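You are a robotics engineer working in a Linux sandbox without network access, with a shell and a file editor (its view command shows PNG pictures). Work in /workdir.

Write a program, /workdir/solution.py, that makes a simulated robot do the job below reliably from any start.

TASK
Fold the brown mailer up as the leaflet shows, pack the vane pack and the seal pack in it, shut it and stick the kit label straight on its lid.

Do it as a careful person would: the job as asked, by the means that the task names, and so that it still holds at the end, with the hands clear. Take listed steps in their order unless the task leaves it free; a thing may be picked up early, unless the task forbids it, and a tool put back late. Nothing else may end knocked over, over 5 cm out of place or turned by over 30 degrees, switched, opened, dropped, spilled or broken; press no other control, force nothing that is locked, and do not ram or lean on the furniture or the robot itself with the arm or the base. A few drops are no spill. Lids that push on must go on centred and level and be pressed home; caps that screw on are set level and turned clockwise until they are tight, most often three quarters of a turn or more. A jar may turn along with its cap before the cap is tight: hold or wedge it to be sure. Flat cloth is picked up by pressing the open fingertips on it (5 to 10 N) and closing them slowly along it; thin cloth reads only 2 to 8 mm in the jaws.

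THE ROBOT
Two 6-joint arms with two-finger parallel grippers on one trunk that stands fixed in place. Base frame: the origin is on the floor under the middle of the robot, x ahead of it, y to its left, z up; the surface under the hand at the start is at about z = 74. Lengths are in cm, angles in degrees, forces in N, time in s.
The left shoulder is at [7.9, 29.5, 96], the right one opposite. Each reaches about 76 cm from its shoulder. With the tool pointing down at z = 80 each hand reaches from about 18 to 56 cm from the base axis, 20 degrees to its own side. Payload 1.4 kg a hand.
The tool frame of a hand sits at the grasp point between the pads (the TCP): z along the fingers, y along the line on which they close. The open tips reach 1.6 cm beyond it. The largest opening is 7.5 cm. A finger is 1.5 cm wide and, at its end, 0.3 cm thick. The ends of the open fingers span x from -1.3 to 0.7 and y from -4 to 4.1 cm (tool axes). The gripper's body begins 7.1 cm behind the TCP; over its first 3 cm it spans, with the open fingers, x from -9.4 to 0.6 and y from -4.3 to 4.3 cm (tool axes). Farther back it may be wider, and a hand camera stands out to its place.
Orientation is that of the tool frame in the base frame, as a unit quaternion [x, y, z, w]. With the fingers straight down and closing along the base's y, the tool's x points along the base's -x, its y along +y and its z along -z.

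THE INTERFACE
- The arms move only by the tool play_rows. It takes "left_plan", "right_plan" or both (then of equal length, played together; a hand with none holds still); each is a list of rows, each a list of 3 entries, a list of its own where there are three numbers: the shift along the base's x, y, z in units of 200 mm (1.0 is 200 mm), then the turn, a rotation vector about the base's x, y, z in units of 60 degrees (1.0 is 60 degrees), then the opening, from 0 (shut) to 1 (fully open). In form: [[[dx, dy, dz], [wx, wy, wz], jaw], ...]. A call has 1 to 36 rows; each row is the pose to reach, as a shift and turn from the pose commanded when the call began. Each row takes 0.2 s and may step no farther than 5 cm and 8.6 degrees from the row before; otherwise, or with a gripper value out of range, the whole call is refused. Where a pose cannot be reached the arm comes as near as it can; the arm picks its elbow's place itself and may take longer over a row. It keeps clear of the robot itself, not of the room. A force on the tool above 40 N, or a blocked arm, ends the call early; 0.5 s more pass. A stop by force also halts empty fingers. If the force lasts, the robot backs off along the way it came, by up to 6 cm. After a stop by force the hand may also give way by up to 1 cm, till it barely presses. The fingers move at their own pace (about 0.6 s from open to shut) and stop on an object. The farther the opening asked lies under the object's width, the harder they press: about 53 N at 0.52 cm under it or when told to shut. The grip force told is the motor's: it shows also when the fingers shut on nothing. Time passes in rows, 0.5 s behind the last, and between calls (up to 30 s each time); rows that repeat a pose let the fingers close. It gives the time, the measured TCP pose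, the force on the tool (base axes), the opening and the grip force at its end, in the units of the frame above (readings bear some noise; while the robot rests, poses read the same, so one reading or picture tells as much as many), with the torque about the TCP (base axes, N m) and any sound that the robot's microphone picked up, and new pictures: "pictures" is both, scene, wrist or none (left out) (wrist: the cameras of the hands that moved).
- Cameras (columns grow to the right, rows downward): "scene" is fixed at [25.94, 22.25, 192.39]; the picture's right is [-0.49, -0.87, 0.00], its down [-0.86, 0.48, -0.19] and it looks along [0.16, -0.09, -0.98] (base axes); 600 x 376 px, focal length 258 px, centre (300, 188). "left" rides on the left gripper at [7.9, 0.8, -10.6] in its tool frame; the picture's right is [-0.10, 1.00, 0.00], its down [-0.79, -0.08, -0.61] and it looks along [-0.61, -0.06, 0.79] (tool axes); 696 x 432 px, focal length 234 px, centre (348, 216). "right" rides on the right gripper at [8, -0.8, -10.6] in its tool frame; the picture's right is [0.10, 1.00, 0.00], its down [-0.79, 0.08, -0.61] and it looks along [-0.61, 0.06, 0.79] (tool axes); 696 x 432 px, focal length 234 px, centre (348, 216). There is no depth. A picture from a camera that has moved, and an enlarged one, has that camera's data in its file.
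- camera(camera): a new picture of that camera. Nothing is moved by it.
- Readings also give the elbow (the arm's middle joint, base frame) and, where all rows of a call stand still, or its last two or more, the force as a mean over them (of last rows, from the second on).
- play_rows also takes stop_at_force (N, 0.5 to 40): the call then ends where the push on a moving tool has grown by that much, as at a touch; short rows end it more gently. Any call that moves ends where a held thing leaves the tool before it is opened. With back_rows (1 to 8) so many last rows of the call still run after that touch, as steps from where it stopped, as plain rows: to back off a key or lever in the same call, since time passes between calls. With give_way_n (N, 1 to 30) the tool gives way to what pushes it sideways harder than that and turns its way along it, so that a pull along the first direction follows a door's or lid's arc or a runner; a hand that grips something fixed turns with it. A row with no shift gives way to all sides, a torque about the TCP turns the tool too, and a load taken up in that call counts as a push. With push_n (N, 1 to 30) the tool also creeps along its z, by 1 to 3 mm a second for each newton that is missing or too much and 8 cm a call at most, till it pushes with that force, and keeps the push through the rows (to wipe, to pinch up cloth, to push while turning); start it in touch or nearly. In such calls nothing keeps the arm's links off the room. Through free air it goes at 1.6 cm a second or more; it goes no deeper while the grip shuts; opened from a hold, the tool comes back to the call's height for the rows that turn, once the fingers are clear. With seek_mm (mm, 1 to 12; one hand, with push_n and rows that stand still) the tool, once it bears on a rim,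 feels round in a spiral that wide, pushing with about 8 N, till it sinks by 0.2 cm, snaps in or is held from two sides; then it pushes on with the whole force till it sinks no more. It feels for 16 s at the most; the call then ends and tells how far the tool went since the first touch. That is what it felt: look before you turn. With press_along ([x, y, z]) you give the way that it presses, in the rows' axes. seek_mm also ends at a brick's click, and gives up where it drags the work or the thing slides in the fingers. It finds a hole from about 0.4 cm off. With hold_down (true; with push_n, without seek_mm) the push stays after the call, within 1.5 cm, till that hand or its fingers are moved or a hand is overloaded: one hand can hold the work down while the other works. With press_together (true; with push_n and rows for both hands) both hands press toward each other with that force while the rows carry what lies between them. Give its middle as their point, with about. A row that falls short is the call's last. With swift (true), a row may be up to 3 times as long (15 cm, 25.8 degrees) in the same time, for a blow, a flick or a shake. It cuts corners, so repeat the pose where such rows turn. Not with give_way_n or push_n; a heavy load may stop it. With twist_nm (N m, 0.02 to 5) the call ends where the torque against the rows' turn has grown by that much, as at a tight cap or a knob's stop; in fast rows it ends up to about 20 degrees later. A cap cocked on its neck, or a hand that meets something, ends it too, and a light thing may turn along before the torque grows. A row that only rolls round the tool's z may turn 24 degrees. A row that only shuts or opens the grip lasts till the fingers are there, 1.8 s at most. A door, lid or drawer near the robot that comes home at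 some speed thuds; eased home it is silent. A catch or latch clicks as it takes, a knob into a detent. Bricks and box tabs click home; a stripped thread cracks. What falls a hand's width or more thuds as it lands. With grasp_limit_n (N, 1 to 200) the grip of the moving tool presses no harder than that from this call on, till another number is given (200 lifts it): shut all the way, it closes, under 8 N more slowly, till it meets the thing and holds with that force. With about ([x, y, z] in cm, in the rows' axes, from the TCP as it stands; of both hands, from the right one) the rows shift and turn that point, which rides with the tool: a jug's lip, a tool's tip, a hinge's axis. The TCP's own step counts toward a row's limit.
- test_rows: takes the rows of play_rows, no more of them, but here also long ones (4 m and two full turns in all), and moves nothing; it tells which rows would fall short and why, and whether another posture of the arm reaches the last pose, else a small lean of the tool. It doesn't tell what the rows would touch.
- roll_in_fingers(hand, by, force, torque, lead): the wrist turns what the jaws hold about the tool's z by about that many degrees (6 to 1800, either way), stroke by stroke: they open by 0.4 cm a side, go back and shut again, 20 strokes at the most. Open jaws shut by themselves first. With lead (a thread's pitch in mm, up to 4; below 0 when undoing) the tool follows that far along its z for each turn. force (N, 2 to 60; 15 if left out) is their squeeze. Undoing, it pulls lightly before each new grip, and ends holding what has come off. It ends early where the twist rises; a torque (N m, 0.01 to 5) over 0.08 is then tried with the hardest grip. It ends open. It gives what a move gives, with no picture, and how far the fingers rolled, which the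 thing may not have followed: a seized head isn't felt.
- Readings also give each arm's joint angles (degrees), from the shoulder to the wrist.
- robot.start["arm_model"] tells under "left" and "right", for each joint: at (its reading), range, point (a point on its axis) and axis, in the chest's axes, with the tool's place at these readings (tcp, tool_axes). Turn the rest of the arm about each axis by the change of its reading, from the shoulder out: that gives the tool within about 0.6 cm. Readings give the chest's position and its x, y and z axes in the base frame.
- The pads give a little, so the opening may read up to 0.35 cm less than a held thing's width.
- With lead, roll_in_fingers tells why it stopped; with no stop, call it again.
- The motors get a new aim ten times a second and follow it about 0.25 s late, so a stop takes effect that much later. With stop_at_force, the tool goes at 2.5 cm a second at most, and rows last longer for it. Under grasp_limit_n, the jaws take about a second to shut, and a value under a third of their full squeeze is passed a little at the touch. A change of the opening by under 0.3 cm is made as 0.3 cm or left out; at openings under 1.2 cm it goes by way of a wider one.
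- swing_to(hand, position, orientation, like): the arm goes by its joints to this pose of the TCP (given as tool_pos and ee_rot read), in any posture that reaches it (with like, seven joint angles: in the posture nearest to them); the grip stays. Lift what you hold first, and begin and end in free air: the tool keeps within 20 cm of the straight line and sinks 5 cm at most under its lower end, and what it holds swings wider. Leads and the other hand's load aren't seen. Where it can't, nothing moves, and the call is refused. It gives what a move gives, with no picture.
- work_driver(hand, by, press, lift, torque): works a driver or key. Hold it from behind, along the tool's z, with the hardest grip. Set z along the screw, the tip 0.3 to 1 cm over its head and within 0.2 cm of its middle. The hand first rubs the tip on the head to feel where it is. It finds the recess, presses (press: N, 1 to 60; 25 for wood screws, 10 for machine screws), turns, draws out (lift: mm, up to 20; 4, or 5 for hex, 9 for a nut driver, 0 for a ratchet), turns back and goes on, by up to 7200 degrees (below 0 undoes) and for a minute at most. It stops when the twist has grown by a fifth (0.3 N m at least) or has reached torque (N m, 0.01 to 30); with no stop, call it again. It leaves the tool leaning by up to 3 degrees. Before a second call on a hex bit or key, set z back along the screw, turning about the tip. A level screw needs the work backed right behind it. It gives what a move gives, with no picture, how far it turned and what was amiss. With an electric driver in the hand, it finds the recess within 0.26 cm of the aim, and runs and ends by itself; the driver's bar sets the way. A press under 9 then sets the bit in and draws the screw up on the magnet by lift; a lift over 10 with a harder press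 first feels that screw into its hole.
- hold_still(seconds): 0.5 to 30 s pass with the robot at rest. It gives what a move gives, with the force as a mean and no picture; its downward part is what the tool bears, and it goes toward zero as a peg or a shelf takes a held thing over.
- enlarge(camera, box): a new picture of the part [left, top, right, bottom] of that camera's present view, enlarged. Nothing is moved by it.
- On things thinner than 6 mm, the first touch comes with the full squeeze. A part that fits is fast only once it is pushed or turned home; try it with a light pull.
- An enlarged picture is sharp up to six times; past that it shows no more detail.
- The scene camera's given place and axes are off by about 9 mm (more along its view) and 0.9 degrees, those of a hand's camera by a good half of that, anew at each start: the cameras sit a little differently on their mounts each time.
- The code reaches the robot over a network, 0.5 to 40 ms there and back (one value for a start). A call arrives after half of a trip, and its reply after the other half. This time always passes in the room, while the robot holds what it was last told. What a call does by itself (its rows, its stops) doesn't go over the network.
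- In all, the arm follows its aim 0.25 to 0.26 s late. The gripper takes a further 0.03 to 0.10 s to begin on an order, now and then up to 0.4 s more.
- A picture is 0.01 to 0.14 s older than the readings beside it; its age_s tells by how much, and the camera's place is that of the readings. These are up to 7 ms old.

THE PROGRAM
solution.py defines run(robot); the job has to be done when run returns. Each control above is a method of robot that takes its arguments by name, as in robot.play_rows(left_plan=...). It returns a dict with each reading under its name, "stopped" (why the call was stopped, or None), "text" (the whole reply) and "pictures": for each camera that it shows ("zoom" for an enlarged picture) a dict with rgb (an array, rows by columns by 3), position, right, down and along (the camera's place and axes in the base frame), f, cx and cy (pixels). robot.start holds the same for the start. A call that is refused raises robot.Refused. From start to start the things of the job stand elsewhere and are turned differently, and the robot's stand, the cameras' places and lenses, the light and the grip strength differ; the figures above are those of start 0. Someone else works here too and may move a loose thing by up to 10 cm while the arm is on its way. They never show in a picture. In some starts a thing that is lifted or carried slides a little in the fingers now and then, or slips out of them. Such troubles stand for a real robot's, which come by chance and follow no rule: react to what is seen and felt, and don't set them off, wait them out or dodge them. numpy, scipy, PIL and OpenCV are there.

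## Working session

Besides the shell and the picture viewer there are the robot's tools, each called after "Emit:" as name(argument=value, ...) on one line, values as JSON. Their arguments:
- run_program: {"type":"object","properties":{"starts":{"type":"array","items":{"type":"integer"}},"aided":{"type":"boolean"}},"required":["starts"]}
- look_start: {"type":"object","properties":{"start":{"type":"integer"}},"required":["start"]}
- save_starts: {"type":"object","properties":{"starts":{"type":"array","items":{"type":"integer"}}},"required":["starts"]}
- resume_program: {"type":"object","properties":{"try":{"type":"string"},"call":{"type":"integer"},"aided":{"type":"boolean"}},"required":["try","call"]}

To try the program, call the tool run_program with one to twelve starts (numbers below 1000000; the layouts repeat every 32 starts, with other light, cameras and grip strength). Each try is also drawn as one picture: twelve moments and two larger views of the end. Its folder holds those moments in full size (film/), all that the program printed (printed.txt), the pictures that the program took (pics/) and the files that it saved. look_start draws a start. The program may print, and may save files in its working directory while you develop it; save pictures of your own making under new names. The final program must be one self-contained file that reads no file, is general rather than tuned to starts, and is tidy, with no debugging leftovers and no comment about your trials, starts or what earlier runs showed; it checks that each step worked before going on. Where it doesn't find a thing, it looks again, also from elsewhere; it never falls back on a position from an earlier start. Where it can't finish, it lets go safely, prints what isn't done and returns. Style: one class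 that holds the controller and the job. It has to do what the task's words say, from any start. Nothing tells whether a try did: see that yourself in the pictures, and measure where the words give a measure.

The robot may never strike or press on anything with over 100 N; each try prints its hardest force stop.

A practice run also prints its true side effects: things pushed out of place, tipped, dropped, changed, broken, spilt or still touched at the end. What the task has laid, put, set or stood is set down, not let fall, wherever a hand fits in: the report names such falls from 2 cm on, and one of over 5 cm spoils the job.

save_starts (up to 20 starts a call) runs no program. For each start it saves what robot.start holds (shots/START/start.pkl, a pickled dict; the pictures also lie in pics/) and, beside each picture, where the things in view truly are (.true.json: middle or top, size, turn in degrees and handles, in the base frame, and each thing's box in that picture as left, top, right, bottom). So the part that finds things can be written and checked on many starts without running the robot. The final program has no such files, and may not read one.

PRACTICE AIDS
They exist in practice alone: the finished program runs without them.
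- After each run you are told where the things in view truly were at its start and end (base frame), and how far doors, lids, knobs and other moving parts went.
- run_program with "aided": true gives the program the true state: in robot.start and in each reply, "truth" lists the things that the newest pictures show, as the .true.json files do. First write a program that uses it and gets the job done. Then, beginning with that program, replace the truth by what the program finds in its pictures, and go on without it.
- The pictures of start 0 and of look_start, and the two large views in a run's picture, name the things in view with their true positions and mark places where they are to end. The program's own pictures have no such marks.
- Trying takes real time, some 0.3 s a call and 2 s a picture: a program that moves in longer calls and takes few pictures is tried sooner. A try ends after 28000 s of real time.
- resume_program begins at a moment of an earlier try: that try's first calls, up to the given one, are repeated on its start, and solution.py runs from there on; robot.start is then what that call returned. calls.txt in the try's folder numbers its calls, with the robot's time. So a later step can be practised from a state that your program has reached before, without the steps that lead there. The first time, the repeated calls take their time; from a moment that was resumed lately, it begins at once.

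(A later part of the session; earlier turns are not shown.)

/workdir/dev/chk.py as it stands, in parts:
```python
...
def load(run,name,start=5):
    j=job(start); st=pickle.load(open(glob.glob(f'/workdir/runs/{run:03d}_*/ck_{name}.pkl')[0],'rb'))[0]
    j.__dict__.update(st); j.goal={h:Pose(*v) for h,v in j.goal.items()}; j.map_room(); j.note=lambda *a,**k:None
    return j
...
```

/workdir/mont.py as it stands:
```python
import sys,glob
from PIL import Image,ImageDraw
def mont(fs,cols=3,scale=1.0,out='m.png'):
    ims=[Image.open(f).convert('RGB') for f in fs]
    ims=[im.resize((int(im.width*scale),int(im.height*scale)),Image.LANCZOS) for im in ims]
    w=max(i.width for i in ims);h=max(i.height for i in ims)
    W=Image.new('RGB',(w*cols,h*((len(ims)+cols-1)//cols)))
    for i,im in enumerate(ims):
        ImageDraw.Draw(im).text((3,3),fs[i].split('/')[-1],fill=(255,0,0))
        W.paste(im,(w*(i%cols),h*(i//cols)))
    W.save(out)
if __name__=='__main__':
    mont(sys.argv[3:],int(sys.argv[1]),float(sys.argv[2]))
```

```bash
cd /workdir && cat src/e_slide.py src/f_packs.py
```

```text
    # ------------------------------------------------------------------ sliding the mailer

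    def is_flat(self, name):
        return all(self.model[part][0] < 5 for part in lineage(name))

    def look(self, *hands):
        """Fit the box's place and the angles of its loose panels anew; return how far the box was off."""
        before = self.model['box'].copy()
        pictures = [self.picture('scene', self.box_frame()[0], 66)] + [self.picture(hand) for hand in hands]
        self.matched = self.fit(pictures, dict(self.spread, box=(2, 2, 5)), (2.5, 1.5, 1.0, 0.5, 0.3))
        return np.linalg.norm((self.model['box'] - before) * (1, 1, 0.2))

    def card_points(self):
        """Points all over the mailer as it stands."""
        return self.placed(self.panel_frames(), *self.surface)

    def card_room(self, boxes):
        """How far the mailer would be from other things at each of an array of places (x, y, yaw)."""
        local = self.in_box(self.placed(self.panel_frames(), self.edges[0][::3], self.edges[2][::3]))
        flat = (boxes[..., 0] + 1j * boxes[..., 1])[..., None] + \
            np.exp(1j * np.radians(boxes[..., 2:])) * (local[:, 0] + 1j * local[:, 1])
        return self.room_at(np.stack([flat.real, flat.imag, np.broadcast_to(local[:, 2] + TABLE, flat.shape)], -1)).min(-1)

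    def next_stop(self, goal):
        """The end of the next straight slide on the best way for the mailer to a goal."""
        pitch, middle = np.array([2, 2, 7.5]), np.array([8, 16, 0])
        cells = np.moveaxis(np.indices((17, 33, 48)), 0, -1)
        boxes = goal + (cells - middle) * pitch
        remote = np.maximum(np.abs(boxes[..., :2] - (39, 0)) - (5, 9), 0).sum(-1)
        toll = 1 + 6 * np.maximum(2.5 - self.card_room(boxes), 0) ** 2 + (remote / 5) ** 2
        to_go = np.full(toll.shape, np.inf)
        to_go[tuple(middle)] = 0
        cross = np.abs(np.indices((3, 3, 3)) - 1).sum(0) <= 1
        for _ in range(90):
            to_go = np.minimum(to_go, toll + minimum_filter(to_go, footprint=cross, mode='wrap'))
        moves = boxes - self.model['box']
        moves[..., 2] = wrap(moves[..., 2])
        near = np.abs(moves[..., 2]) <= 55
        start = (self.model['box'] - goal) / pitch + middle
        line = start + np.linspace(0.1, 1, 12)[:, None, None] * moves[near] / pitch
        effort = map_coordinates(toll, np.moveaxis(line, -1, 0), order=1, mode='grid-wrap').mean(0)
        return self.model['box'] + moves[near][(to_go[near] + (effort - 0.6) * np.abs(moves[near] / pitch).sum(1)).argmin()]

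    def press_poses(self, hand, box):
        """For spots on the flat card, the easiest way to press there while the box goes to a place.

        Each is (ease, the pose now, the pose at the end).
        """
        origin, axes = self.box_frame()
        spots = [(x * way, y) for x, y in PRESS_SPOTS for way in (-1, 1)]
        options = []
        for spot in spots:
            tip, ways = origin + axes @ (*spot, CARD), []
            home = heading(self.mount[hand] - tip)
            for roll, aside, lean in ((0, -25, 20), (0, -10, 34), (-35, -10, 34), (0, -60, 25), (-35, 30, 25), (35, 30, 25)):
                first = self.pose(tip, tool_axes(roll * SIDE[hand], polar(home + aside * SIDE[hand], lean)))
                last = self.pose(self.tip_of(self.carried(first, box)), first.axes)
                ease = min(self.ease(hand, first), self.ease(hand, last), 2 - 0.01 * len(ways))
                ways.append((ease, first, last))
            options.append(max(ways, key=lambda way: way[0]))
        return options

    def press_pair(self, box):
        """The best two poses, left and right, in which to slide the mailer to a place, and their ease."""
        options = [[(ease, first, [self.balls(hand, pose) for pose in (first, last)])
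                    for ease, first, last in self.press_poses(hand, box)] for hand in HANDS]
        pairs = []
        for left_ease, left, left_balls in options[0]:
            for right_ease, right, right_balls in options[1]:
                ease = min(left_ease, right_ease, *(self.gap(*balls) - 1 for balls in zip(left_balls, right_balls)))
                merit = (ease + 3 * min(ease - 0.8, 0) + 0.2 * min(np.linalg.norm(left.point - right.point), 29)
                         - 0.1 * np.linalg.norm((left.point + right.point) / 2 - self.box_frame()[0]))
                pairs.append((merit, dict(left=left, right=right), ease))
        return max(pairs, key=lambda pair: pair[0])[1:]

    def slide(self, goal):
        """Press a fingertip of each hand on the mailer and slide it straight to a place, or part of the way."""
        for share in (1, 0.65, 0.35):
            box = self.model['box'] + share * (goal - self.model['box'])
            firsts, ease = self.press_pair(box)
            if ease > 0.5:
                break
        self.travel(**{hand: self.shifted(first, 2 * UP) for hand, first in firsts.items()})
        stops, paths = np.linspace(self.model['box'], box, 9), {}
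        for hand, first in firsts.items():
            tips = np.array([self.tip_of(self.carried(first, stop)) for stop in stops])
            ways = np.gradient(tips, axis=0)
            ways /= np.maximum(np.linalg.norm(ways, axis=1, keepdims=True), 0.1)
            paths[hand] = [self.pose(tip, first.axes, force=5.5 * way - 6 * UP) for tip, way in zip(tips, ways)]
        self.move(step=0.6, **{hand: first._replace(force=-6 * UP) for hand, first in firsts.items()})
        self.move(step=1.2, dwell=1, **paths)
        self.move(step=1.2, **{hand: [path[-1]._replace(force=-3 * UP), self.shifted(path[-1], 2 * UP)]
                               for hand, path in paths.items()})
        self.model['box'] = box

    def on_panel(self, name, point):
        """Where a point of the flat blank is now, and the axes of its panel."""
        axes, shift = (frames[list(PANELS).index(name)] for frames in self.panel_frames())
        return shift + axes @ point, axes

    def carry(self, goal):
        """Pinch the upright front wall, or else the flap, and take the mailer to a place, or as far as the hand gets."""
        start, stops = self.model['box'], []
        while len(stops) < 12 and np.linalg.norm(wrap(goal - self.model['box'])) > 1:
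            stop = self.next_stop(goal)
            stops += list(np.linspace(self.model['box'], stop, 4)[1:])
            self.model['box'] = stop
        self.model['box'] = start
        name, spots, way = ('front', (-3, 3), -1) if self.model['front'][0] > 70 else ('flap', (0,), 1)
        options = []
        for hand, x, roll, lean in product(HANDS, spots, (0, 180), (0, -25, 25)):
            tip, axes = self.on_panel(name, (x, 27.2 if way > 0 else -9.8, CARD / 2))
            grip = self.pose(tip, axes @ turn(z=lean) @ turn(x=90 * way) @ turn(z=roll), 0.7)
            over = self.shifted(grip, -4.5 * grip.axes[:, 2])
            path = [self.shifted(self.carried(grip, stop), 0.7 * UP)._replace(jaw=0.0) for stop in stops]
            eases = np.minimum.accumulate([self.ease(hand, pose) for pose in [over, grip] + path])
            count = (eases[2:] > 1).sum()
            options.append((count + 0.1 * min(eases[count + 1], 5), hand, over, grip, path[:count]))
        _, hand, over, grip, path = max(options, key=lambda option: option[0])
        if not path:
            raise RuntimeError('the mailer is out of reach')
        self.travel(**{hand: over, OTHER[hand]: self.home(OTHER[hand])})
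        self.move(**{hand: [grip, grip._replace(jaw=0.0)]}, dwell=4)
        self.move(step=1.5, dwell=2, **{hand: [self.shifted(self.goal[hand], 0.7 * UP)] + path + [self.shifted(path[-1], -0.7 * UP)]})
        self.model['box'] = stops[len(path) - 1]
        self.move(dwell=2, **{hand: self.goal[hand]._replace(jaw=0.7)})
        self.withdraw(hand, 4.5)
        self.park(hand)

    def slide_to(self, goal):
        """Bring the mailer to a place (x, y, yaw), clear of the other things."""
        for _ in range(10):
            miss = goal - self.model['box']
            if np.linalg.norm(miss[:2]) < 1.2 and abs(wrap(miss[2])) < 4:
                return
            if self.is_flat('back'):
                self.slide(self.next_stop(goal))
            else:
                self.carry(goal)
            self.look()
        raise RuntimeError('the mailer does not follow the fingers')

    def rehearse(self, moves):
        """The (hand, pose) pairs that a function would lead the hands through, without moving them."""
        goal, model, self.rehearsal = dict(self.goal), deepcopy(self.model), []
        moves()
        poses, self.goal, self.model, self.rehearsal = self.rehearsal, goal, model, None
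        return poses

    def best_place(self, moves, usual):
        """The place near the usual one where the mailer has room and some moves can be made; None if it is there."""
        poses = self.rehearse(moves)

        def ease_at(box, least):
            ease = self.card_room(box) - 0.5
            for index, (hand, pose) in enumerate(poses):
                if ease <= least:
                    poses.insert(0, poses.pop(max(index - 1, 0)))
                    break
                ease = min(ease, self.ease(hand, self.carried(pose, box)))
            return ease

        here = self.model['box']
        if abs(wrap(here[2] - usual[2])) < 35 and ease_at(here, 1) > 1:
            return None
        shifts = np.stack(np.meshgrid(range(-8, 9, 2), range(-10, 25, 2), range(-30, 31, 6)), -1).reshape(-1, 3)
        best, best_ease = usual, -9
        for shift in shifts[np.linalg.norm(shifts * (1, 0.8, 0.4), axis=1).argsort()]:
            ease = ease_at(usual + shift, best_ease + 0.2)
            if ease > best_ease + 0.2:
                best, best_ease = usual + shift, ease
            if best_ease > 2.2:
                break
        print('place', best, best_ease)
        return best if best_ease > ease_at(here, -9) + 0.5 else None

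    def arrange(self, moves, usual):
        """Slide the mailer to where some moves can be made."""
        place = self.best_place(moves, np.array(usual, float))
        if place is not None:
            self.slide_to(place)

    def creased(self, name, angle, spread=8.0):
        """Note the angle at which a panel has been left, and how far it may be off."""
        self.model[name][0], self.spread[name] = angle, spread

    # ------------------------------------------------------------------ the packs

    def pack_pose(self, place, lean, height=0.0):
        """The left hand's pose, open across the width of a pack that lies at (x, y, yaw)."""
        return self.pose((*place[:2], TABLE + height + 0.5), turn(z=place[2]) @ tool_axes(0, lean), 1.0)

    def pull_nearer(self, name):
        """Draw a pack toward the left arm with a fingertip on its top."""
        tip = np.array([*self.things[name][:2], TABLE + PACKS[name][2]])
        home = heading(self.mount['left'] - tip)
        axes, pull = tool_axes(home + 180, polar(home, 38)), np.r_[polar(home, 8), 0]
        self.travel(left=self.pose(tip + 2 * UP, axes))
        self.move(step=0.7, left=[self.pose(tip + shift, axes, force=-6 * UP) for shift in (0, pull)]
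                  + [self.pose(tip + pull + 3 * UP, axes)])
        self.things[name][:2] += pull[:2]

    def pick_pack(self, name, leans):
        """Grip a pack with one of the leans, the easiest; return that lean."""
        for _ in range(5):
            place = self.things.pop(name)
            self.map_room()
            grips = [(place + (0, 0, flip), lean) for lean in leans for flip in (0, 180)]
            eases = [min(self.margin('left', self.pack_pose(*grip, height)) for height in (0, 7)) for grip in grips]
            place, lean = grips[np.argmax(np.minimum(eases, 12))]
            self.things[name] = place
            if max(eases) < 2:
                self.pull_nearer(name)
                self.park('left')
                self.find(name)
                continue
            self.travel(left=self.pack_pose(place, lean, 7))
            self.trim('left')
            if not self.spot(name, self.picture('left'), place, 24):
                self.park('left')
                self.find(name)
                continue
            miss = self.things[name] - place
            miss[2] = wrap(miss[2], 180)
            if np.linalg.norm(miss * (1, 1, 0.2)) > 3:
                continue
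            grip = self.pack_pose(place + miss, lean)
            self.move(step=1.5, left=[self.shifted(grip, 3 * UP), grip])
            self.move(dwell=4, left=grip._replace(jaw=0.0))
            if abs(self.opening('left') - PACKS[name][1]) < 0.6:
                return lean
            self.move(dwell=2, left=grip)
            self.move(left=self.shifted(grip, 7 * UP))
        raise RuntimeError(f'the {name} cannot be gripped')

    def set_pack_down(self, name, pose):
        """Carry the gripped pack over, set it down at a pose and let go."""
        pose = pose._replace(jaw=0.0)
        self.move(step=2, left=self.shifted(self.goal['left'], 4 * UP))
        self.travel(4.0, left=self.shifted(pose, 3 * UP))
        self.move(step=0.6, left=self.shifted(pose, -0.1 * UP))
        loose = pose._replace(jaw=(PACKS[name][1] + 1.2) / JAW_SPAN)
        self.move(dwell=3, left=loose)
        self.move(step=2, left=self.shifted(loose, 7 * UP))

    def clear_packs(self):
        """Put the packs aside, so that the blank has room to be turned."""
        for name in sorted(PACKS, key=lambda name: -self.things[name][1]):
            if self.things[name][1] > 50:
                continue
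            lean = self.pick_pack(name, [(along, across) for across in (0, -8, 8) for along in (0, -15, 15, -30, 30)])
            del self.things[name]
            self.map_room()
            places = [np.array([x, 54.0, 0]) for x in range(28, 46, 2)]
            place = max(places, key=lambda place: min(self.room_at(np.array([[*place[:2], TABLE]]))[0], 7.5))
            self.things[name] = place
            self.set_pack_down(name, self.pack_pose(place, lean))
            self.map_room()

    def pack(self, name, x):
        """Lay a pack on the bottom of the mailer, lengthwise from front to back; the hand leans away from the lid."""
        lean = self.pick_pack(name, [(-27, 0)])
        del self.things[name]
        self.map_room()
        origin, axes = self.box_frame()
        self.set_pack_down(name, self.pack_pose((*(origin + axes @ (x, -0.3, 0))[:2], self.model['box'][2] + 90), lean, CARD))
```

```bash
cd /workdir && cat src/g_fold.py src/h_shut.py
```

```text
    # ------------------------------------------------------------------ folding

    @staticmethod
    def spring(angle, length):
        """The moment (N cm) with which a crease of some length resists being folded to an angle."""
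        return 0.046 * length * min(angle, 0.48 * angle + 5)

    def plane(self, outward, along, camera, aside=0.0):
        """A maker of poses in the upright plane that leads from the box at a heading, `along` to its left.

        The flat of the fingers faces the box, the camera is to the plane's left (1) or right (-1), and
        the hand leans toward the camera by `aside`. The maker takes the place (out, up) of the point of
        the fingers that touches, how far the hand tilts outward, the force (out, up), and how far that
        point lies from the fingers' end.
        """
        origin, axes = self.box_frame()
        out = axes @ (*polar(outward), 0)
        left = np.cross(UP, out)
        upright = turn(*-camera * aside * out) @ axes @ tool_axes(outward - 90 * camera)

        def at(place, tilt, force=(0, 0), up=0.0, jaw=0.0, face=1):
            tilted = turn(*tilt * left)
            touch = origin + along * left + place[0] * out + place[1] * UP
            tip = touch + tilted @ (face * (0.3 + 0.21 * up) * out - up * UP)
            return self.pose(tip, tilted @ upright, jaw, force[0] * out + force[1] * UP)
        return at

    def hold(self, hand, pose):
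        """Press the mailer to the table."""
        self.move(step=0.7, **{hand: [self.shifted(pose, 0), pose]})

    def withdraw(self, hand, distance):
        """Draw a hand back along its fingers."""
        pose = self.goal[hand]
        self.move(step=2, **{hand: [self.shifted(pose, 0), self.shifted(pose, -distance * pose.axes[:, 2])]})

    def hinge(self, name):
        """A point of a panel's crease and the axis about which it folds, in the base frame."""
        panel = PANELS[name]
        point, axes = self.on_panel(panel.parent, (*panel.crease, CARD / 2))
        return point, axes @ (panel.outward[1], -panel.outward[0], 0)

    def bear(self, hand, name, bent, angle, seconds):
        """Hold a panel at an angle until its crease has taken a set; `bent` gives the hand's pose for an angle."""
        if self.rehearsal is not None:
            return
        point, axis = self.hinge(name)
        aim = angle
        for pause in (0.5, 0.1 * seconds, 0.2 * seconds, 0.3 * seconds)[:2 + int(seconds) // 10]:
            self.wait(max(pause, 0.5))
            got, wanted = (np.cross(axis, tip - point) for tip in (self.fingertip(hand), self.tip_of(bent(angle))))
            aim = np.clip(aim + heading((got @ wanted, np.cross(got, wanted) @ axis)), angle - 30, angle + 25)
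            self.push(hand, [bent(aim)], 0.5)
        self.wait(max(0.4 * seconds, 0.5))

    @staticmethod
    def chain_end(crease, widths, angles):
        """Where (out, up) a row of panels ends when each is bent by an angle against the one before."""
        return (crease, 0) + sum(polar(angle, width) for angle, width in zip(np.cumsum(angles), widths))

    def lag(self, hand):
        """How far a fingertip is from where it should be: it runs ahead when nothing bears its force."""
        return 0 if self.rehearsal is not None else np.linalg.norm(self.fingertip(hand) - self.tip_of(self.goal[hand]))

    def pry(self, hand, name, along, held):
        """Raise the free edge of the front wall or the flap by friction, so far that it stays off the table.

        The other hand holds the card down `held` cm behind that edge.
        """
        way, other = PANELS[name].outward[1], OTHER[hand]
        crease, edge = way * PANELS[name].crease[1], max(way * y for _, y in PANELS[name].outline)
        length = 2 * max(x for x, _ in PANELS[name].outline)

        def bent(angle, press, off=0.0):
            force = polar(angle + 90, self.spring(angle, length) / (edge - crease)) if angle else (0, -2.5)
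            return at((crease + off, 0.2) + polar(angle, edge - crease), -5 - 0.15 * angle, force - polar(angle, press))

        for _ in range(5):
            at = self.plane(90 * way, along, way, 8)
            hold = self.box_pose((along, way * (edge - held), CARD), 0, (0, -43 * way), force=-18 * UP)
            self.travel(**{hand: at((edge + 1, 2), -5), other: self.shifted(hold, 2 * UP)})
            self.hold(other, hold)
            if self.catch_edge(hand, at, edge, 12):
                self.push(hand, [bent(angle, np.interp(angle, (20, 50), (12, 8))) for angle in range(0, 46, 5)], 0.7)
                self.wait(2)
            self.note('pried', hand, cam=hand)
            risen = self.lag(hand) < 2.5
            back = [bent(32, 7), bent(20, 3), bent(16, 0, 1.5)] if risen else [self.shifted(self.goal[hand], 3 * UP)]
            self.push(hand, back + [at((edge + 1.5, 3), -5)])
            self.withdraw(other, 3)
            if risen:
                self.creased(name, 24)
                return
            self.look(hand)
        raise RuntimeError(f'the {name} does not rise')

    def fold_pose(self, at, crease, radius, length, angle, tilt):
        """The fingertip on the outer face of a panel that is bent to an angle."""
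        return at((crease, CARD / 2) + polar(angle, radius) + polar(angle - 90, CARD / 2), tilt,
                  (polar(angle + 90) - polar(angle, 0.2)) * self.spring(angle, length) / radius)

    def raise_lid(self):
        """Pry the flap up, pinch it and draw the lid upright, taut, so that it is the back wall that bends."""
        self.pry('left', 'flap', 0, 15)
        at = self.plane(90, 0, 1, 10)
        on_bottom = self.box_pose((0, 3, CARD), 0, (0, -40), force=-18 * UP)
        self.move(right=self.shifted(on_bottom, 2 * UP))
        self.hold('right', on_bottom)

        def drawn(angle, pull=10, jaw=0.0, beyond=0.0):
            end = self.chain_end(6.15, (6.5, 14.7 + beyond), (angle, 0.2 * angle))
            force = polar(1.15 * angle, pull) + polar(1.15 * angle + 90, self.spring(angle, 19) / 21 * (pull > 0))
            return at(end, min(90 - 1.2 * angle, 60), force, jaw=jaw, face=0)

        self.move(step=1.5, left=[at((33, 2.5), 60, jaw=0.45, face=0), at((31, 2.1), 60, jaw=0.45, face=0), at((27.4, 2), 60, jaw=0.45, face=0)])
        self.note('around', 'left')
        self.move(dwell=4, left=self.goal['left']._replace(jaw=0.0))
        self.note('pinched', 'left')
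        self.move(step=1.5, left=[drawn(angle) for angle in range(10, 41, 10)])
        self.note('40', 'left', 'right')
        self.move(step=1.5, left=[drawn(angle) for angle in range(50, 71, 10)])
        self.wait(6)
        self.note('70', 'left', 'right')
        self.move(step=1.5, left=[drawn(60, 6), drawn(50, 3), drawn(40, 0)])
        self.move(dwell=2, left=drawn(40, 0, 0.6))
        self.move(left=drawn(40, 0, 0.6, 6))
        self.note('let go', 'left')

    def raise_back_wall(self):
        """Reach in under the lid and over-fold the back wall."""
        at = self.plane(90, 0, 1, 10)
        on_bottom = self.box_pose((0, -3.5, CARD), 0, (0, -46), force=-18 * UP)
        self.move(left=[at((30, 10), 60), at((28, 3), 68)], right=[self.shifted(self.goal['right'], 2 * UP), self.shifted(on_bottom, 2 * UP)])
        self.hold('right', on_bottom)

        def bent(angle, share=1.0):
            return self.fold_pose(at, 6.15, 4.8, 19 * share, angle, np.clip(140 - angle, 25, 68))

        self.move(step=2, left=[at((16, 2), 68)])
        self.move(step=1, left=[at((11, 2), 68), bent(45, 0.5)])
        self.note('under', 'left')
        self.move(step=0.8, left=[bent(angle) for angle in range(55, 86, 10)])
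        self.move(step=0.8, left=[bent(angle) for angle in range(95, 150, 9)])
        self.bear('left', 'back', bent, 148, 25)
        self.move(step=1.2, left=[bent(angle, (angle - 85) / 80) for angle in range(135, 84, -10)] + [at((12, 6), 50), at((18, 12), 30)])
        self.note('done', 'left')
        self.withdraw('right', 10)
        for name, angle in (('back', 88), ('flap', 12), ('left back ear', -18), ('right back ear', -18)):
            self.creased(name, angle, 5)

    def raise_front_wall(self):
        """Push the front wall up by its edge, then over-fold it."""
        at, leant = self.plane(-90, -2.6, -1, 20), self.plane(-90, -1, -1, 33)
        hold = self.box_pose((4.5, 1.7, 0.6), 180, (44, -6), force=-17 * UP)
        self.travel(left=at((13.5, 2.6), 12, up=1.5), right=self.shifted(hold, 2 * UP))
        self.hold('right', hold)

        def bent(angle, share=1.0):
            return self.fold_pose(leant, 6.15, 5, 19 * share, angle, np.interp(angle, (75, 120), (22, 35)))

        self.push('left', [
            at((6.15, 0) + polar(angle, 6.5), tilt, polar(angle + 90, 0.14 * (angle - 20)) - polar(angle, press), up=1.5)
            for angle, tilt, press in ((25, 12, 2), (25, 12, 6), (33, 12, 6), (41, 12, 5), (50, 14, 4), (60, 17, 3), (70, 20, 2))]
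            + [bent(angle) for angle in range(79, 150, 10)])
        self.bear('left', 'front', bent, 147, 25)
        self.push('left', [bent(angle, (angle - 85) / 80) for angle in range(135, 84, -10)] + [at((9, 6), 20), at((9, 10), 10)], 1.2)
        self.note('done', 'left', 'right')
        self.withdraw('right', 10)
        for name, angle in (('front', 87), ('left front ear', -14), ('right front ear', -14)):
            self.creased(name, angle, 5)

    def push(self, hand, poses, step=0.8):
        """Lead one hand through some poses while the other, which holds the mailer down, braces against it."""
        hold = self.goal[OTHER[hand]]
        braced = [hold._replace(force=hold.force * UP - pose.force * (0.65, 0.65, 0)) for pose in poses]
        self.move(step, **{hand: poses, OTHER[hand]: braced})

    def fold_ear(self, hand, end):
        """Swing an ear in and almost against its wall, so that it stays across the bottom."""
        name = f'{hand} {"back" if end > 0 else "front"} ear'

        def bent(angle, share=0.8, **place):
            return self.ear_pose(hand, end, angle, share, **place)

        self.push(hand, [bent(-30, 0, radius=7, height=3), bent(-36, 0)] + [bent(angle) for angle in range(-15, 151, 15)], 1.1)
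        self.bear(hand, name, bent, 156, 10)
        self.push(hand, [bent(angle, (angle - 90) / 100) for angle in range(140, 79, -15)] + [bent(60, 0)], 1.5)
        self.note('ear', hand)
        self.creased(name, 90)

    def grip_front(self, hand, other):
        """Pinch the front wall at a hand's own end and press it down, while the other hand goes to a pose."""
        side = -SIDE[hand]
        grip = self.box_pose((6 * side, -6.15, 4.3), 90 + 90 * side, (35 * side, 0), 0.6)
        self.travel(**{hand: self.shifted(grip, -4.5 * grip.axes[:, 2]), OTHER[hand]: other})
        self.move(step=1.5, **{hand: grip})
        self.move(dwell=3, **{hand: grip._replace(jaw=0.0)})
        self.move(step=0.5, **{hand: grip._replace(jaw=0.0, force=-14 * UP)})

    def release_front(self, hand):
        self.move(step=0.5, **{hand: self.shifted(self.goal[hand], 0)})
        self.move(dwell=2, **{hand: self.goal[hand]._replace(jaw=0.6)})
        self.withdraw(hand, 5)

    def ear_pose(self, hand, end, angle, share=0.0, radius=4.3, height=1.4):
        """The fingertip low on the outer face of the front (-1) or back (1) ear on a hand's side."""
        side, (angles, rolls, outward, backward) = -SIDE[hand], EAR_POSES[end]
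        along, normal = (np.r_[polar(way), 0] * (side, -end, 1) for way in (angle, angle - 90))
        tip = (9.5 * side, 6.15 * end, height) + radius * along + (0.5 + 0.3 * abs(normal[0])) * normal
        return self.box_pose(tip, 90 + side * np.interp(angle, angles, rolls),
                             (side * np.interp(angle, angles, outward), np.interp(angle, angles, backward)),
                             force=-normal * share * self.spring(angle + 15, 6) / radius)

    def square_back_wall(self, hand):
        """Nudge the back wall upright: short of its set, a creased panel stays wherever it is put."""
        self.push(hand, [self.box_pose((-SIDE[hand] * x, y, 3.5), 90, (-SIDE[hand] * 62, -3))
                         for x, y in ((12.5, 4), (12.5, 10), (8.7, 10), (8.7, 8), (8.7, 6.6), (8.7, 6.6), (8.7, 8.5), (13, 8.5))], 1.3)
        self.note('squared', hand)
        self.creased('back', 88, 3)

    def curl_side(self, hand):
        """Raise the free edge of a side flap by friction and curl it up, so that it stays off the table."""
        at = self.plane(90 + 90 * SIDE[hand], 0, SIDE[hand], 12)

        def curled(angle):
            outer = 0.3 * angle
            end = self.chain_end(9.8, (6.86, 6.64), (outer, angle - outer))
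            return at(end + (0, 0.2), np.interp(angle, (35, 100), (-5, 20)),
                      polar(angle + 90, 0.015 * angle) - polar(angle, np.interp(angle, (10, 40, 90), (8, 6.5, 1.5))),
                      np.interp(angle, (45, 90), (0, 1.5)))

        self.push(hand, [at((20, 5), 40)], 3)
        for _ in range(5):
            self.push(hand, [at((24.5, 4), -5), at((24.3, 1.5), -5)], 3)
            if self.catch_edge(hand, at, 23.3, 8):
                self.push(hand, [curled(angle) for angle in range(5, 50, 7)], 0.7)
                self.note('47', hand, cam=hand)
                if self.lag(hand) < 1.2:
                    break
            self.push(hand, [self.shifted(self.goal[hand], 2 * UP)])
        else:
            raise RuntimeError(f'the {hand} flap does not rise')
        self.push(hand, [curled(angle) for angle in range(55, 106, 10)], 1)
        self.wait(1.5)
        self.push(hand, [at((20, 9), 30), at((25, 6), 45), at((23, 1.5), 55)], 2)
        self.note('curled', hand, cam=hand)

    def roll_side(self, hand):
        """Get under a curled side flap, raise it and roll it over the ears between the jaws, till its tabs drop in."""
        at = self.plane(90 + 90 * SIDE[hand], 0, SIDE[hand], 25)

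        def raised(angle):
            return self.fold_pose(at, 9.8, 5, 12.5, angle, 55)

        def astride(outer, inner, force):
            across = np.subtract(outer, inner)
            return at(np.add(outer, inner) / 2, -heading(across), force, jaw=np.linalg.norm(across) / JAW_SPAN, face=0)

        def rolled(bend):
            inner = self.chain_end(9.8, (6.67, 0.68, 4.4), (90, bend / 2, bend / 2)) + polar(bend, 0.3)
            return astride((9.95, min(5.2, inner[1])), inner, (-4, -3 * np.sin(np.radians(bend))))

        def pinched(width, height=1.4, force=(-1, 0)):
            return astride((9.9, height), (9.9 - width, height), force)

        self.push(hand, [at((19, 1.2), 55), at((15.2, 1.1), 55)] + [raised(angle) for angle in range(22, 93, 10)], 1)
        self.push(hand, [astride((11.2, 5.3), (10, 7.5), (-3.5, 0)), astride((11, 5.4), (9, 9.5), (-3, 0))]
                  + [rolled(bend) for bend in range(40, 141, 10)]
                  + [pinched(width, height, (-3, -4)) for width, height in ((4.2, 2), (3.2, 1.3), (2.6, 1.3))])
        self.note('rolled', hand, cam=hand)
        for width in (1.3, 1.0, 1.5, 0.8, 1.4, 1.0):
            self.push(hand, [pinched(width)] * 4)
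        self.note('pinched', hand, cam=hand)
        self.push(hand, [pinched(1.5)] * 2 + [pinched(2.6, force=(0, 0)), at((9.3, 8.5), 0, jaw=0.35, face=0)], 1.5)
        self.push(hand, [at((9, 9), 50, up=1.5)], 2)
        self.push(hand, [at((8.7, 6.8), 50, (0, -force), up=1.5) for force in (0, 6, 12, 12, 12, 0)] + [at((9, 9.5), 50, up=1.5)])
        self.note('pressed', hand, cam=hand)
        for name in ('front', 'back', *(f'{hand} {part}' for part in ('outer', 'top', 'inner', 'front ear', 'back ear'))):
            self.creased(name, 89.6, 0.3)

    def fold_side(self, hand):
        """Turn in both ears on a hand's side and roll the side wall over them."""
        self.grip_front(OTHER[hand], self.ear_pose(hand, -1, -30, radius=7, height=3)._replace(jaw=0.0))
        self.fold_ear(hand, -1)
        self.push(hand, [self.box_pose((-17.5 * SIDE[hand], y, 3), 90, (-52 * SIDE[hand], -10)) for y in (0, 9)], 3)
        self.fold_ear(hand, 1)
        self.square_back_wall(hand)
        self.push(hand, [self.box_pose((-15 * SIDE[hand], 0, 2), 90, (-52 * SIDE[hand], -3))]
                  + [self.ear_pose(hand, -1, angle) for angle in (45, 70, 100, 100, 60)], 2)
        self.curl_side(hand)
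        self.roll_side(hand)
        self.release_front(OTHER[hand])

    def catch_edge(self, hand, at, edge, force):
        """Slide a fingertip over the table against an edge of the card; return whether the edge stops it.

        The push grows slowly, since a fingertip that jerks over the table hops on to the card.
        """
        self.trim(hand)
        self.push(hand, [at((edge + 0.8 * max(1 - press / 4, 0), 0.2), -5, (-press, -np.interp(press, (4, 12), (2.5, 3.5))))
                         for press in (*np.arange(0, 6, 0.5), *range(6, force + 1))], 0.7)
        self.note('caught', hand, cam=None)
        return self.lag(hand) < force / 6

    # ------------------------------------------------------------------ shutting the lid

    def fold_wing(self, hand):
        """Sweep a wing of the lid forward with one finger, then pinch it flat to the lid, so that it stays turned in."""
        side = -SIDE[hand]

        def swept(angle, share=1.0, radius=4.3, width=5.5):
            along, normal = (np.r_[polar(way), 0] * (side, -1, 1) for way in (angle, angle - 90))
            tip = (8.7 * side, 6.2, 12) + radius * along + 0.5 * normal + (0, width / 2, 0)
            force = share * self.spring(angle, 11) / radius * -normal * (1, angle < 90, 0)
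            return self.box_pose(tip, 90 - 90 * side, (60 * side, -4), width / JAW_SPAN, force)

        self.grip_front(OTHER[hand], swept(-25, 0, 8))
        self.push(hand, [swept(-25, 0)] + [swept(angle) for angle in range(0, 61, 15)], 1)
        self.note('60', hand)
        self.push(hand, [swept(angle) for angle in range(75, 106, 15)], 1)
        self.note('105', hand)
        self.push(hand, [swept(120, width=5), swept(135, width=4.3), swept(150, 0.5, width=3.2)], 1)
        self.note('150', hand)
        self.push(hand, [swept(176, 0, 3.6, 0.6)._replace(jaw=0.0)] * 3)
        self.wait(3)
        self.note('flat', hand)
        self.push(hand, [swept(150, 0, width=3.2), swept(120, 0, width=5), swept(90, 0), swept(60, 0, 6)], 1.5)
        self.release_front(OTHER[hand])
        self.note('wing', hand)
        self.creased(f'{hand} wing', 95)
```

```bash
cd /workdir && cat src/harness.py mk.py ed.py o.sh dev/chk.py; ls dev; cat dev/x19.py; cat dev/x18.py
```

```text
# ---- development harness
import sys,pickle,base64,traceback,time
from PIL import Image
np.set_printoptions(precision=2,suppress=True,linewidth=200)
class Proxy:
    def __init__(s,r):
        s._r=r; s.start=r.start; s.Refused=r.Refused; s.n=0; s.truth={}; s.log=[]; s.note(r.start)
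    def note(s,r):
        for l in r['text'].split('\n'):
            if not l.startswith(('clock','left_','right_','chest','left joints allow','right joints allow','taken','truth','stops so far')) and 'it has an f' not in l and l.strip(): print('   >>',l[:300])
        if r.get('truth'):
            s.seen=[t['name'].replace('brown mailer ','') for t in r['truth']]
            s.truth.update(zip(s.seen,r['truth']))
    def __getattr__(s,k):
        f=getattr(s._r,k)
        def g(**a):
            r=f(**a); s.n+=1; s.note(r); return r
        return g
TN={'front':'front wall','back':'back wall','lid':'lid','flap':'tuck flap'}
for _s in HANDS:
    TN.update({_s+' front ear':_s+' front ear',_s+' back ear':_s+' back ear',_s+' wing':_s+' lid wing',_s+' outer':_s+' outer wall',_s+' top':_s+' wall top',_s+' inner':_s+' inner wall'})
def short(n): return n if ' ' not in n else ''.join(w[0] for w in n.split())
def angles(j,names=None):
    r=j.robot
    if not r.truth: return ''
    t=r.truth['brown mailer']
    return ' '.join(f"{short(n)}={r.truth[TN[n]]['now']:.0f}"+('' if TN[n] in r.seen else '?') for n in (names or TN) if TN[n] in r.truth and (names or abs(r.truth[TN[n]]['now'])>1 and not(j.spread.get(n,9)<.5 and abs(r.truth[TN[n]]['now']-90)<7)))+f" box {t['centre'][:2]} {t['yaw']} tilt {t['tilt']}"
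def show(j,tag='',hands=(),cam='scene',names=None):
    if cam: j.robot.camera(camera=cam)
    print(f"{j.readings['clock']:.0f} #{j.robot.n} {tag}",angles(j,names),*[f"{h[0]} {j.in_box(j.fingertip(h))} want {j.in_box(j.goal[h].point+1.6*j.goal[h].axes[:,2])} F {np.array(j.readings[h+'_contact_force'])@j.box_frame()[1]} w {j.opening(h)}" for h in hands])
def overlay(j,pic,name):
    o=pic['rgb'].copy()
    for c in j.faces()[1::2]:
        rim=np.concatenate([np.linspace(a,b,8) for a,b in zip(c,np.roll(c,-1,0))]); u,d=j.project(pic,rim)
        if (d>1).sum()>1: cv2.polylines(o,[np.round((u[d>1]-.5)*8).astype(np.int32)],True,(255,0,0),1,cv2.LINE_AA,3)
    Image.fromarray(o).save(name)
def checkpoint(j,name):
    j.readings=j.robot.hold_still(seconds=0.5)
    st={k:v for k,v in j.__dict__.items() if k not in('robot','readings','edges','room','surface') and not callable(v)}
    for k in('goal',): st[k]={h:tuple(p) for h,p in st[k].items()}
    pickle.dump((st,j.robot.n,j.robot.truth),open(f'ck_{name}.pkl','wb')); print(f'CHECKPOINT {name} call {j.robot.n} clock {j.readings["clock"]}')
def run(robot):
    sys.stdout=open('out.txt','w',buffering=1); t0=time.time()
    p=Proxy(robot); j=MailerJob(p); j.note=lambda t,*h,**k: j.rehearsal is None and show(j,t,h,**k)
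    if STATE:
        st,p.n,tr=pickle.loads(base64.b64decode(STATE)); p.truth=tr|p.truth; p.seen=[]; j.__dict__.update(st); j.goal={h:Pose(*v) for h,v in j.goal.items()}; j.map_room()
    try: experiment(j)
    except Exception: e=sys.exc_info(); print('EXC',repr(e[1])[:200],[(f.name,f.lineno) for f in traceback.extract_tb(e[2])][1:])
    print('real',round(time.time()-t0),'cpu',round(time.process_time()))
def draw_balls(j,name,pic,hands=HANDS):
    o=cv2.resize(pic['rgb'],None,fx=1.5,fy=1.5,interpolation=cv2.INTER_CUBIC)
    for h in hands:
        c,r=j.balls(h,Pose(*j.true_pose(h,*j.read_pose(h)),j.opening(h)/7.5,None)); u,d=j.project(pic,c)
        for a,b,e in zip(u,d,r):
            if b>3: cv2.circle(o,(int(a[0]*1.5),int(a[1]*1.5)),int(1.5*e*pic['f']/b),(255,0,0),1,cv2.LINE_AA)
    Image.fromarray(o).save(name)
def view_pose(j,hand,eye,target):
    eye,target=(j.box_frame()[0]+j.box_frame()[1]@v for v in(eye,target))
    al=(target-eye)/np.linalg.norm(target-eye); s=SIDE[hand]
    C=np.column_stack([(-.1*s,1,0),(-.79,-.08*s,-.61),(-.61,-.06*s,.79)]); u,_,v=np.linalg.svd(C); C=u@v
    r=np.cross(al,UP+(1e-3,0,0)); r/=np.linalg.norm(r); card=KDTree(j.card_points()); o=[]
    for a in range(0,360,15):
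        R=turn(*a*al)@np.column_stack([r,np.cross(al,r),al])@C.T
        p=Pose(eye-R@(7.9,.8*s,-10.6),R,1.0,np.zeros(3)); c,rr=j.balls(hand,p)
        o.append((min(j.ease(hand,p,card),(c[:,2]-rr).min()-TABLE,j.gap((c,rr),j.balls(OTHER[hand],j.goal[OTHER[hand]]))-4,5)-.002*abs(wrap(a)),a,p))
    e,a,p=max(o,key=lambda t:t[0]); print('view ease',round(e,1),'spin',a); return p
import sys,glob,base64,pickle
s=''.join(open(f).read() for f in sorted(glob.glob('src/[a-y]_*.py')))
open('dev/job.py','w').write(s)
if len(sys.argv)==1: s+=open('src/z_run.py').read()
else:
    st=''
    if len(sys.argv)>2:
        f=glob.glob(f'runs/{int(sys.argv[2]):03d}_*/ck_{sys.argv[3]}.pkl')[0]; b=open(f,'rb').read(); st=base64.b64encode(b).decode(); print('resume',f.split('/')[1],'call',pickle.loads(b)[1])
    s+=open('src/harness.py').read()+f'STATE={st!r}\n'+open('dev/'+sys.argv[1]+'.py').read()
compile(s,'s','exec'); open('solution.py','w').write(s)
import glob
def rep(old,new):
    fs=[f for f in glob.glob('/workdir/src/*.py') if old in open(f).read()]
    assert len(fs)==1 and open(fs[0]).read().count(old)==1,(old[:60],fs)
    s=open(fs[0]).read(); open(fs[0],'w').write(s.replace(old,new))
def put(text):
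    """replace (or append to file given by last use) methods by name"""
    import re
    for m in re.finditer(r'(?ms)^((?:    @staticmethod\n)?    def (\w+)\(.*?)(?=^    @staticmethod|^    def |\Z)',text):
        body,name=m.group(1).rstrip()+'\n',m.group(2)
        for f in sorted(glob.glob('/workdir/src/[a-y]_*.py')):
            s=open(f).read(); k=re.search(r'(?ms)^(?:    @staticmethod\n)?    def '+name+r'\(.*?\n(?=\n    @staticmethod|\n    def |\n+    # ---|\n*\Z)',s)
            if k: open(f,'w').write(s[:k.start()]+body+s[k.end():]); break
        else:
            f=put.file; s=open(f).read().rstrip()+'\n\n'+body; open(f,'w').write(s); print('added',name,'to',f)
put.file='/workdir/src/g_fold.py'
def drop(*names):
    import re
    for name in names:
        for f in sorted(glob.glob('/workdir/src/[a-y]_*.py')):
            s=open(f).read(); k=re.search(r'(?ms)^(?:    @staticmethod\n)?    def '+name+r'\(.*?\n(?=\n    @staticmethod|\n    def |\n+    # ---|\n*\Z)',s)
            if k: open(f,'w').write(s[:k.start()].rstrip('\n')+'\n'+s[k.end():]); break
        else: print('no',name)
#!/bin/bash
# usage: o.sh [width] [tail lines]; prints the newest run's out.txt
f=$(ls -d runs/*/ | tail -1); echo $f; cut -c1-${1:-200} $f/out.txt | tail -${2:-45}
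import sys,pickle,glob; sys.path.insert(0,'/workdir/dev')
from off import *
from job import *
np.set_printoptions(precision=2,suppress=True,linewidth=200)
def load(run,name,start=5):
    j=job(start); st=pickle.load(open(glob.glob(f'/workdir/runs/{run:03d}_*/ck_{name}.pkl')[0],'rb'))[0]
    j.__dict__.update(st); j.goal={h:Pose(*v) for h,v in j.goal.items()}; j.map_room(); j.note=lambda *a,**k:None
    return j
def setup(j,box=None,**ang):
    if box is not None: j.model['box']=np.array(box,float)
    for k,v in ang.items():
        for n in PANELS:
            if n==k.replace('_',' ') or n.endswith(' '+k.replace('_',' ')): j.model[n]=np.array([float(v)])
def dense(j,names):
    pts=[];fr=j.panel_frames()
    for i,(n,p) in enumerate(PANELS.items()):
        if n in names:
            o=np.array(p.outline,np.float32); g=np.stack(np.meshgrid(np.arange(-24,24,.5),np.arange(-14,31,.5)),-1).reshape(-1,2)
            g=[(x,y,.15) for x,y in g if cv2.pointPolygonTest(o,(float(x),float(y)),False)>=0]
            pts.append(np.array(g)@fr[0][i].T+fr[1][i])
    return np.concatenate(pts)
def check(j,f,obst=(),verbose=True):
    seq=j.rehearse(f); cur={}; out=[]
    P=dense(j,obst) if obst else None
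    for h,p in seq:
        cur[h]=Pose(*j.forward(h,j.posture(h,p)+j.model[h][:6])[:2],p.jaw,p.force); g=j.gap(*[j.balls(k,cur[k]) for k in HANDS]) if len(cur)==2 else 99
        c,r=j.balls(h,p); o=j.gap((c,r),(P,np.zeros(len(P)))) if obst else 99
        out.append((j.margin(h,p),g,(j.room_at(c)-r).min(),o,(c[6:,2]-r[6:]).min()-TABLE))
        if verbose: print(h[0],j.in_box(j.tip_of(p)),'margin gap room card table',np.array(out[-1]),j.posture(h,p).round())
    return np.min(out,0)
BN=['f1','f2','f3','g1','g2','g3','body','fin','cam','mount','wrist','motor','fa1','fa2','fa3']
def worst(j,f,obst=()):
    seq=j.rehearse(f); cur={}; W={}
    P=dense(j,obst) if obst else None
    def put(k,v,h,p,b=''):
        if k not in W or v<W[k][0]: W[k]=(v,f"{h[0]}{j.in_box(j.tip_of(p)).round().astype(int)}{b}")
    for h,p in seq:
        cur[h]=Pose(*j.forward(h,j.posture(h,p)+j.model[h][:6])[:2],p.jaw,p.force)
        if len(cur)==2:
            A,B=[j.balls(k,cur[k]) for k in HANDS]; G=np.linalg.norm(A[0][:,None]-B[0],axis=2)-A[1][:,None]-B[1]; i,k=np.unravel_index(G.argmin(),G.shape); put('gap',G.min(),h,p,BN[i]+'/'+BN[k])
        c,r=j.balls(h,p); put('margin',j.margin(h,p),h,p); v=j.room_at(c)-r; put('room',v.min(),h,p,BN[v.argmin()])
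        if obst: v=KDTree(P).query(c)[0]-r; put('card_'+h[0],v.min(),h,p,BN[v.argmin()])
        v=c[6:,2]-r[6:]-TABLE; put('table',v.min(),h,p,BN[6+v.argmin()])
    return ' | '.join(f'{k} {v:.1f} {s}' for k,(v,s) in W.items())
def hand_pts(jaw=0):
    P=[]
    for d in np.arange(0,8.8,.7):
        for x in np.arange(0.7,-0.76-0.95*d,-.7):
            for s in(-1,1): P.append((x,s*(jaw*3.75+.3+.21*d),1.6-d))
    for d in (8.7,10.2,11.7):
        for x in np.linspace(-9.4,.6,11):
            for y in np.linspace(-4.6,4.6,9): P.append((x,y,1.6-d))
    for d in (13,15,17):
        for x in np.linspace(-8,-.8,6):
            for y in (-3.5,0,3.5): P.append((x,y,1.6-d))
    return np.array(P)
HP=hand_pts()
def clear(j,h,p,tree):
    c,r=j.balls(h,p); Q=p.point+(HP if p.jaw==0 else hand_pts(p.jaw))@p.axes.T
    return min(tree.query(Q)[0].min(),(tree.query(c[8:])[0]-r[8:]).min()), min(Q[Q.shape[0]//3:,2].min()-TABLE,(c[8:,2]-r[8:]).min()-TABLE)
base.py
calib.py
calib2.py
calib3.py
chk.py
e1.py
e2.py
e3.py
e4.py
e5.py
e6.py
e7.py
fitsph.py
job.py
lay.py
off.py
rect0.png
t1.py
t2.py
t3.py
t4.py
t5.py
t6.py
t7.py
util.py
wrap.py
x1.py
x10.py
x11.py
x12.py
x13.py
x14.py
x15.py
x16.py
x17.py
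x18.py
x19.py
x2.py
x3.py
x4.py
x5.py
x6.py
x7.py
x8.py
x9.py
def experiment(j):
    for n in PANELS:
        if j.model[n][0]>60: j.creased(n,89.6,.3)
    j.creased('flap',12,5); j.creased('lid',0,3)
    j.look(); j.note('look'); print(j.model['box'],j.model['lid'],j.model['flap'])
    for n,x in (('vane pack',3.6),('seal pack',-3)):
        j.pack(n,x); j.note(n,'left'); t=j.robot.truth[n]; print(j.in_box(np.array(t['centre'])),t['yaw'],t.get('tilt'))
    j.park(); j.look(); j.note('look'); print(j.model['box']); checkpoint(j,'packed')
    for h in HANDS:
        j.arrange(lambda:j.fold_wing(h),(41,0,-90)); j.fold_wing(h); j.look()
    j.park(); j.look(); j.note('look'); print(j.model['box'],j.model['left wing'],j.model['right wing']); checkpoint(j,'wings')
def experiment(j):
    hand='left'; N=['left outer','left top','left inner']
    def nt(t,pic=False):
        j.wait(.5); show(j,t+f' grip {j.readings["left_grasp_force"]}',(hand,),cam='right',names=N)
    self=j
    at = self.plane(90 + 90 * SIDE[hand], 0, SIDE[hand], 25)
    self.push(hand,[at((9.95-w/2,z),0,(-3,f),jaw=w/7.5,face=0) for w,z,f in ((4.5,3,-2),(4.2,2.0,-4),(3.2,1.3,-4),(2.6,1.3,-3))]+[at((9.2,1.4),0,(-1,0),jaw=2.6/7.5,face=0)])
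    for w in (1.3,2.0,1.15,2.0,1.05,2.0,0.95,2.0,0.8,2.5):
        self.push(hand,[at((9.2,1.4),0,(-1,0),jaw=w/7.5,face=0)]*3); nt(f'w{w}')
    j.squeeze(hand,7); nt('test')
```

```bash
cd /workdir && ls runs | tail -5; ls runs/002_start4/pics runs/004_start4/pics runs/003_start5/pics | head -60; python - <<'E'
import json,glob
f=sorted(glob.glob('shots/5/pics/*scene*.true.json')+glob.glob('shots/5/*scene*.true.json'))
print(f)
d=json.load(open(f[0]))
for t in (d if isinstance(d,list) else d.get('things',d)):
    if any(k in t['name'] for k in('lid','flap','label','feeder','leaflet')) or t['name']=='brown mailer': print(t)
E
```

```text
080_start5
081_start5
082_start5
083_start5
084_start5
runs/002_start4/pics:
000_left.json
000_left.png
000_right.json
000_right.png
000_scene.json
000_scene.png
001_scene.json
001_scene.png
002_zoom.json
002_zoom.png
003_zoom.json
003_zoom.png
004_zoom.json
004_zoom.png
005_zoom.json
005_zoom.png
006_zoom.json
006_zoom.png
007_zoom.json
007_zoom.png

runs/003_start5/pics:
000_left.json
000_left.png
000_right.json
000_right.png
000_scene.json
000_scene.png
001_left.json
001_left.png
001_right.json
001_right.png
001_scene.json
001_scene.png
002_zoom.json
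002_zoom.png
003_zoom.json
003_zoom.png
004_zoom.json
004_zoom.png
005_zoom.json
005_zoom.png
006_zoom.json
006_zoom.png
007_zoom.json
007_zoom.png
008_zoom.json
008_zoom.png
009_left.json
009_left.png
009_right.json
009_right.png
010_left.json
010_left.png
010_right.json
010_right.png
012_left.json
012_left.png
012_right.json
['shots/5/pics/000_scene.true.json']
{'name': 'brown mailer', 'centre': [38.9, -1.4, 74.1], 'size': [19.6, 12.3, 0.3], 'yaw': -93.0, 'tilt': 0, 'foot_top_z': [74.0, 74.3], 'box': [300, 207, 392, 265]}
{'name': 'kit label', 'centre': [55.7, -31.2, 81.5], 'size': [7.6, 10.0, 0.0], 'yaw': -119.0, 'tilt': 0, 'foot_top_z': [81.4, 81.6], 'box': [461, 124, 506, 156]}
{'name': 'brown mailer right lid wing', 'centre': [57.1, -13.3, 74.1], 'handles': [[58.3, -15.7, 74.1]], 'moves': 'turns', 'axis': [-1.0, 0.04, 0.0], 'pivot': [57.0, -10.9, 74.1], 'now': 0.0, 'shut_open': [90.0, 0.0], 'box': [382, 138, 403, 182]}
{'name': 'brown mailer lid', 'centre': [57.5, -2.2, 74.1], 'moves': 'turns', 'axis': [-0.04, -1.0, 0.0], 'pivot': [51.6, -1.9, 74.1], 'now': -0.0, 'shut_open': [90.0, 0.0], 'box': [307, 134, 384, 183]}
```

View /workdir/runs/002_start4/pics/006_zoom.png

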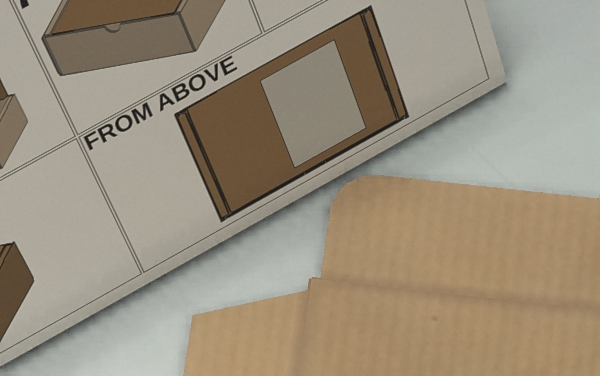

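```bash
cd /workdir && python mont.py 3 0.8 runs/002_start4/pics/00[2-7]_zoom.png; python - <<'E'
import json,glob,cv2,numpy as np
d=json.load(open('shots/5/pics/000_scene.true.json'))
for t in (d if isinstance(d,list) else d.get('things',d)):
    if 'brown mailer ' not in t['name']: print(t)
print(type(d), d.keys() if isinstance(d,dict) else '')
H=cv2.getPerspectiveTransform(np.float32([(175,115),(372,7),(408,117),(222,220)]),np.float32([(-9.95,6.3),(9.95,6.3),(9.95,-6.3),(-9.95,-6.3)]))
print(cv2.perspectiveTransform(np.float32([[(260,78),(336,40),(365,127),(294,167)]]),H))
E
```

```text
{'name': 'brown mailer', 'centre': [38.9, -1.4, 74.1], 'size': [19.6, 12.3, 0.3], 'yaw': -93.0, 'tilt': 0, 'foot_top_z': [74.0, 74.3], 'box': [300, 207, 392, 265]}
{'name': 'vane pack', 'centre': [37.3, 35.7, 74.9], 'size': [5.8, 4.6, 1.8], 'yaw': -81.0, 'tilt': 0, 'foot_top_z': [74.0, 75.8], 'box': [159, 232, 190, 259]}
{'name': 'seal pack', 'centre': [53.7, 22.4, 74.8], 'size': [7.0, 5.2, 1.7], 'yaw': 74.0, 'tilt': 0, 'foot_top_z': [74.0, 75.7], 'box': [220, 159, 256, 189]}
{'name': 'kit label', 'centre': [55.7, -31.2, 81.5], 'size': [7.6, 10.0, 0.0], 'yaw': -119.0, 'tilt': 0, 'foot_top_z': [81.4, 81.6], 'box': [461, 124, 506, 156]}
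<class 'dict'> dict_keys(['time_s', 'things'])
[[[-1.7195944  5.4188366]
  [ 5.8924713  5.0766296]
  [ 5.7580175 -4.8951283]
  [-1.8279978 -4.9682   ]]]
```

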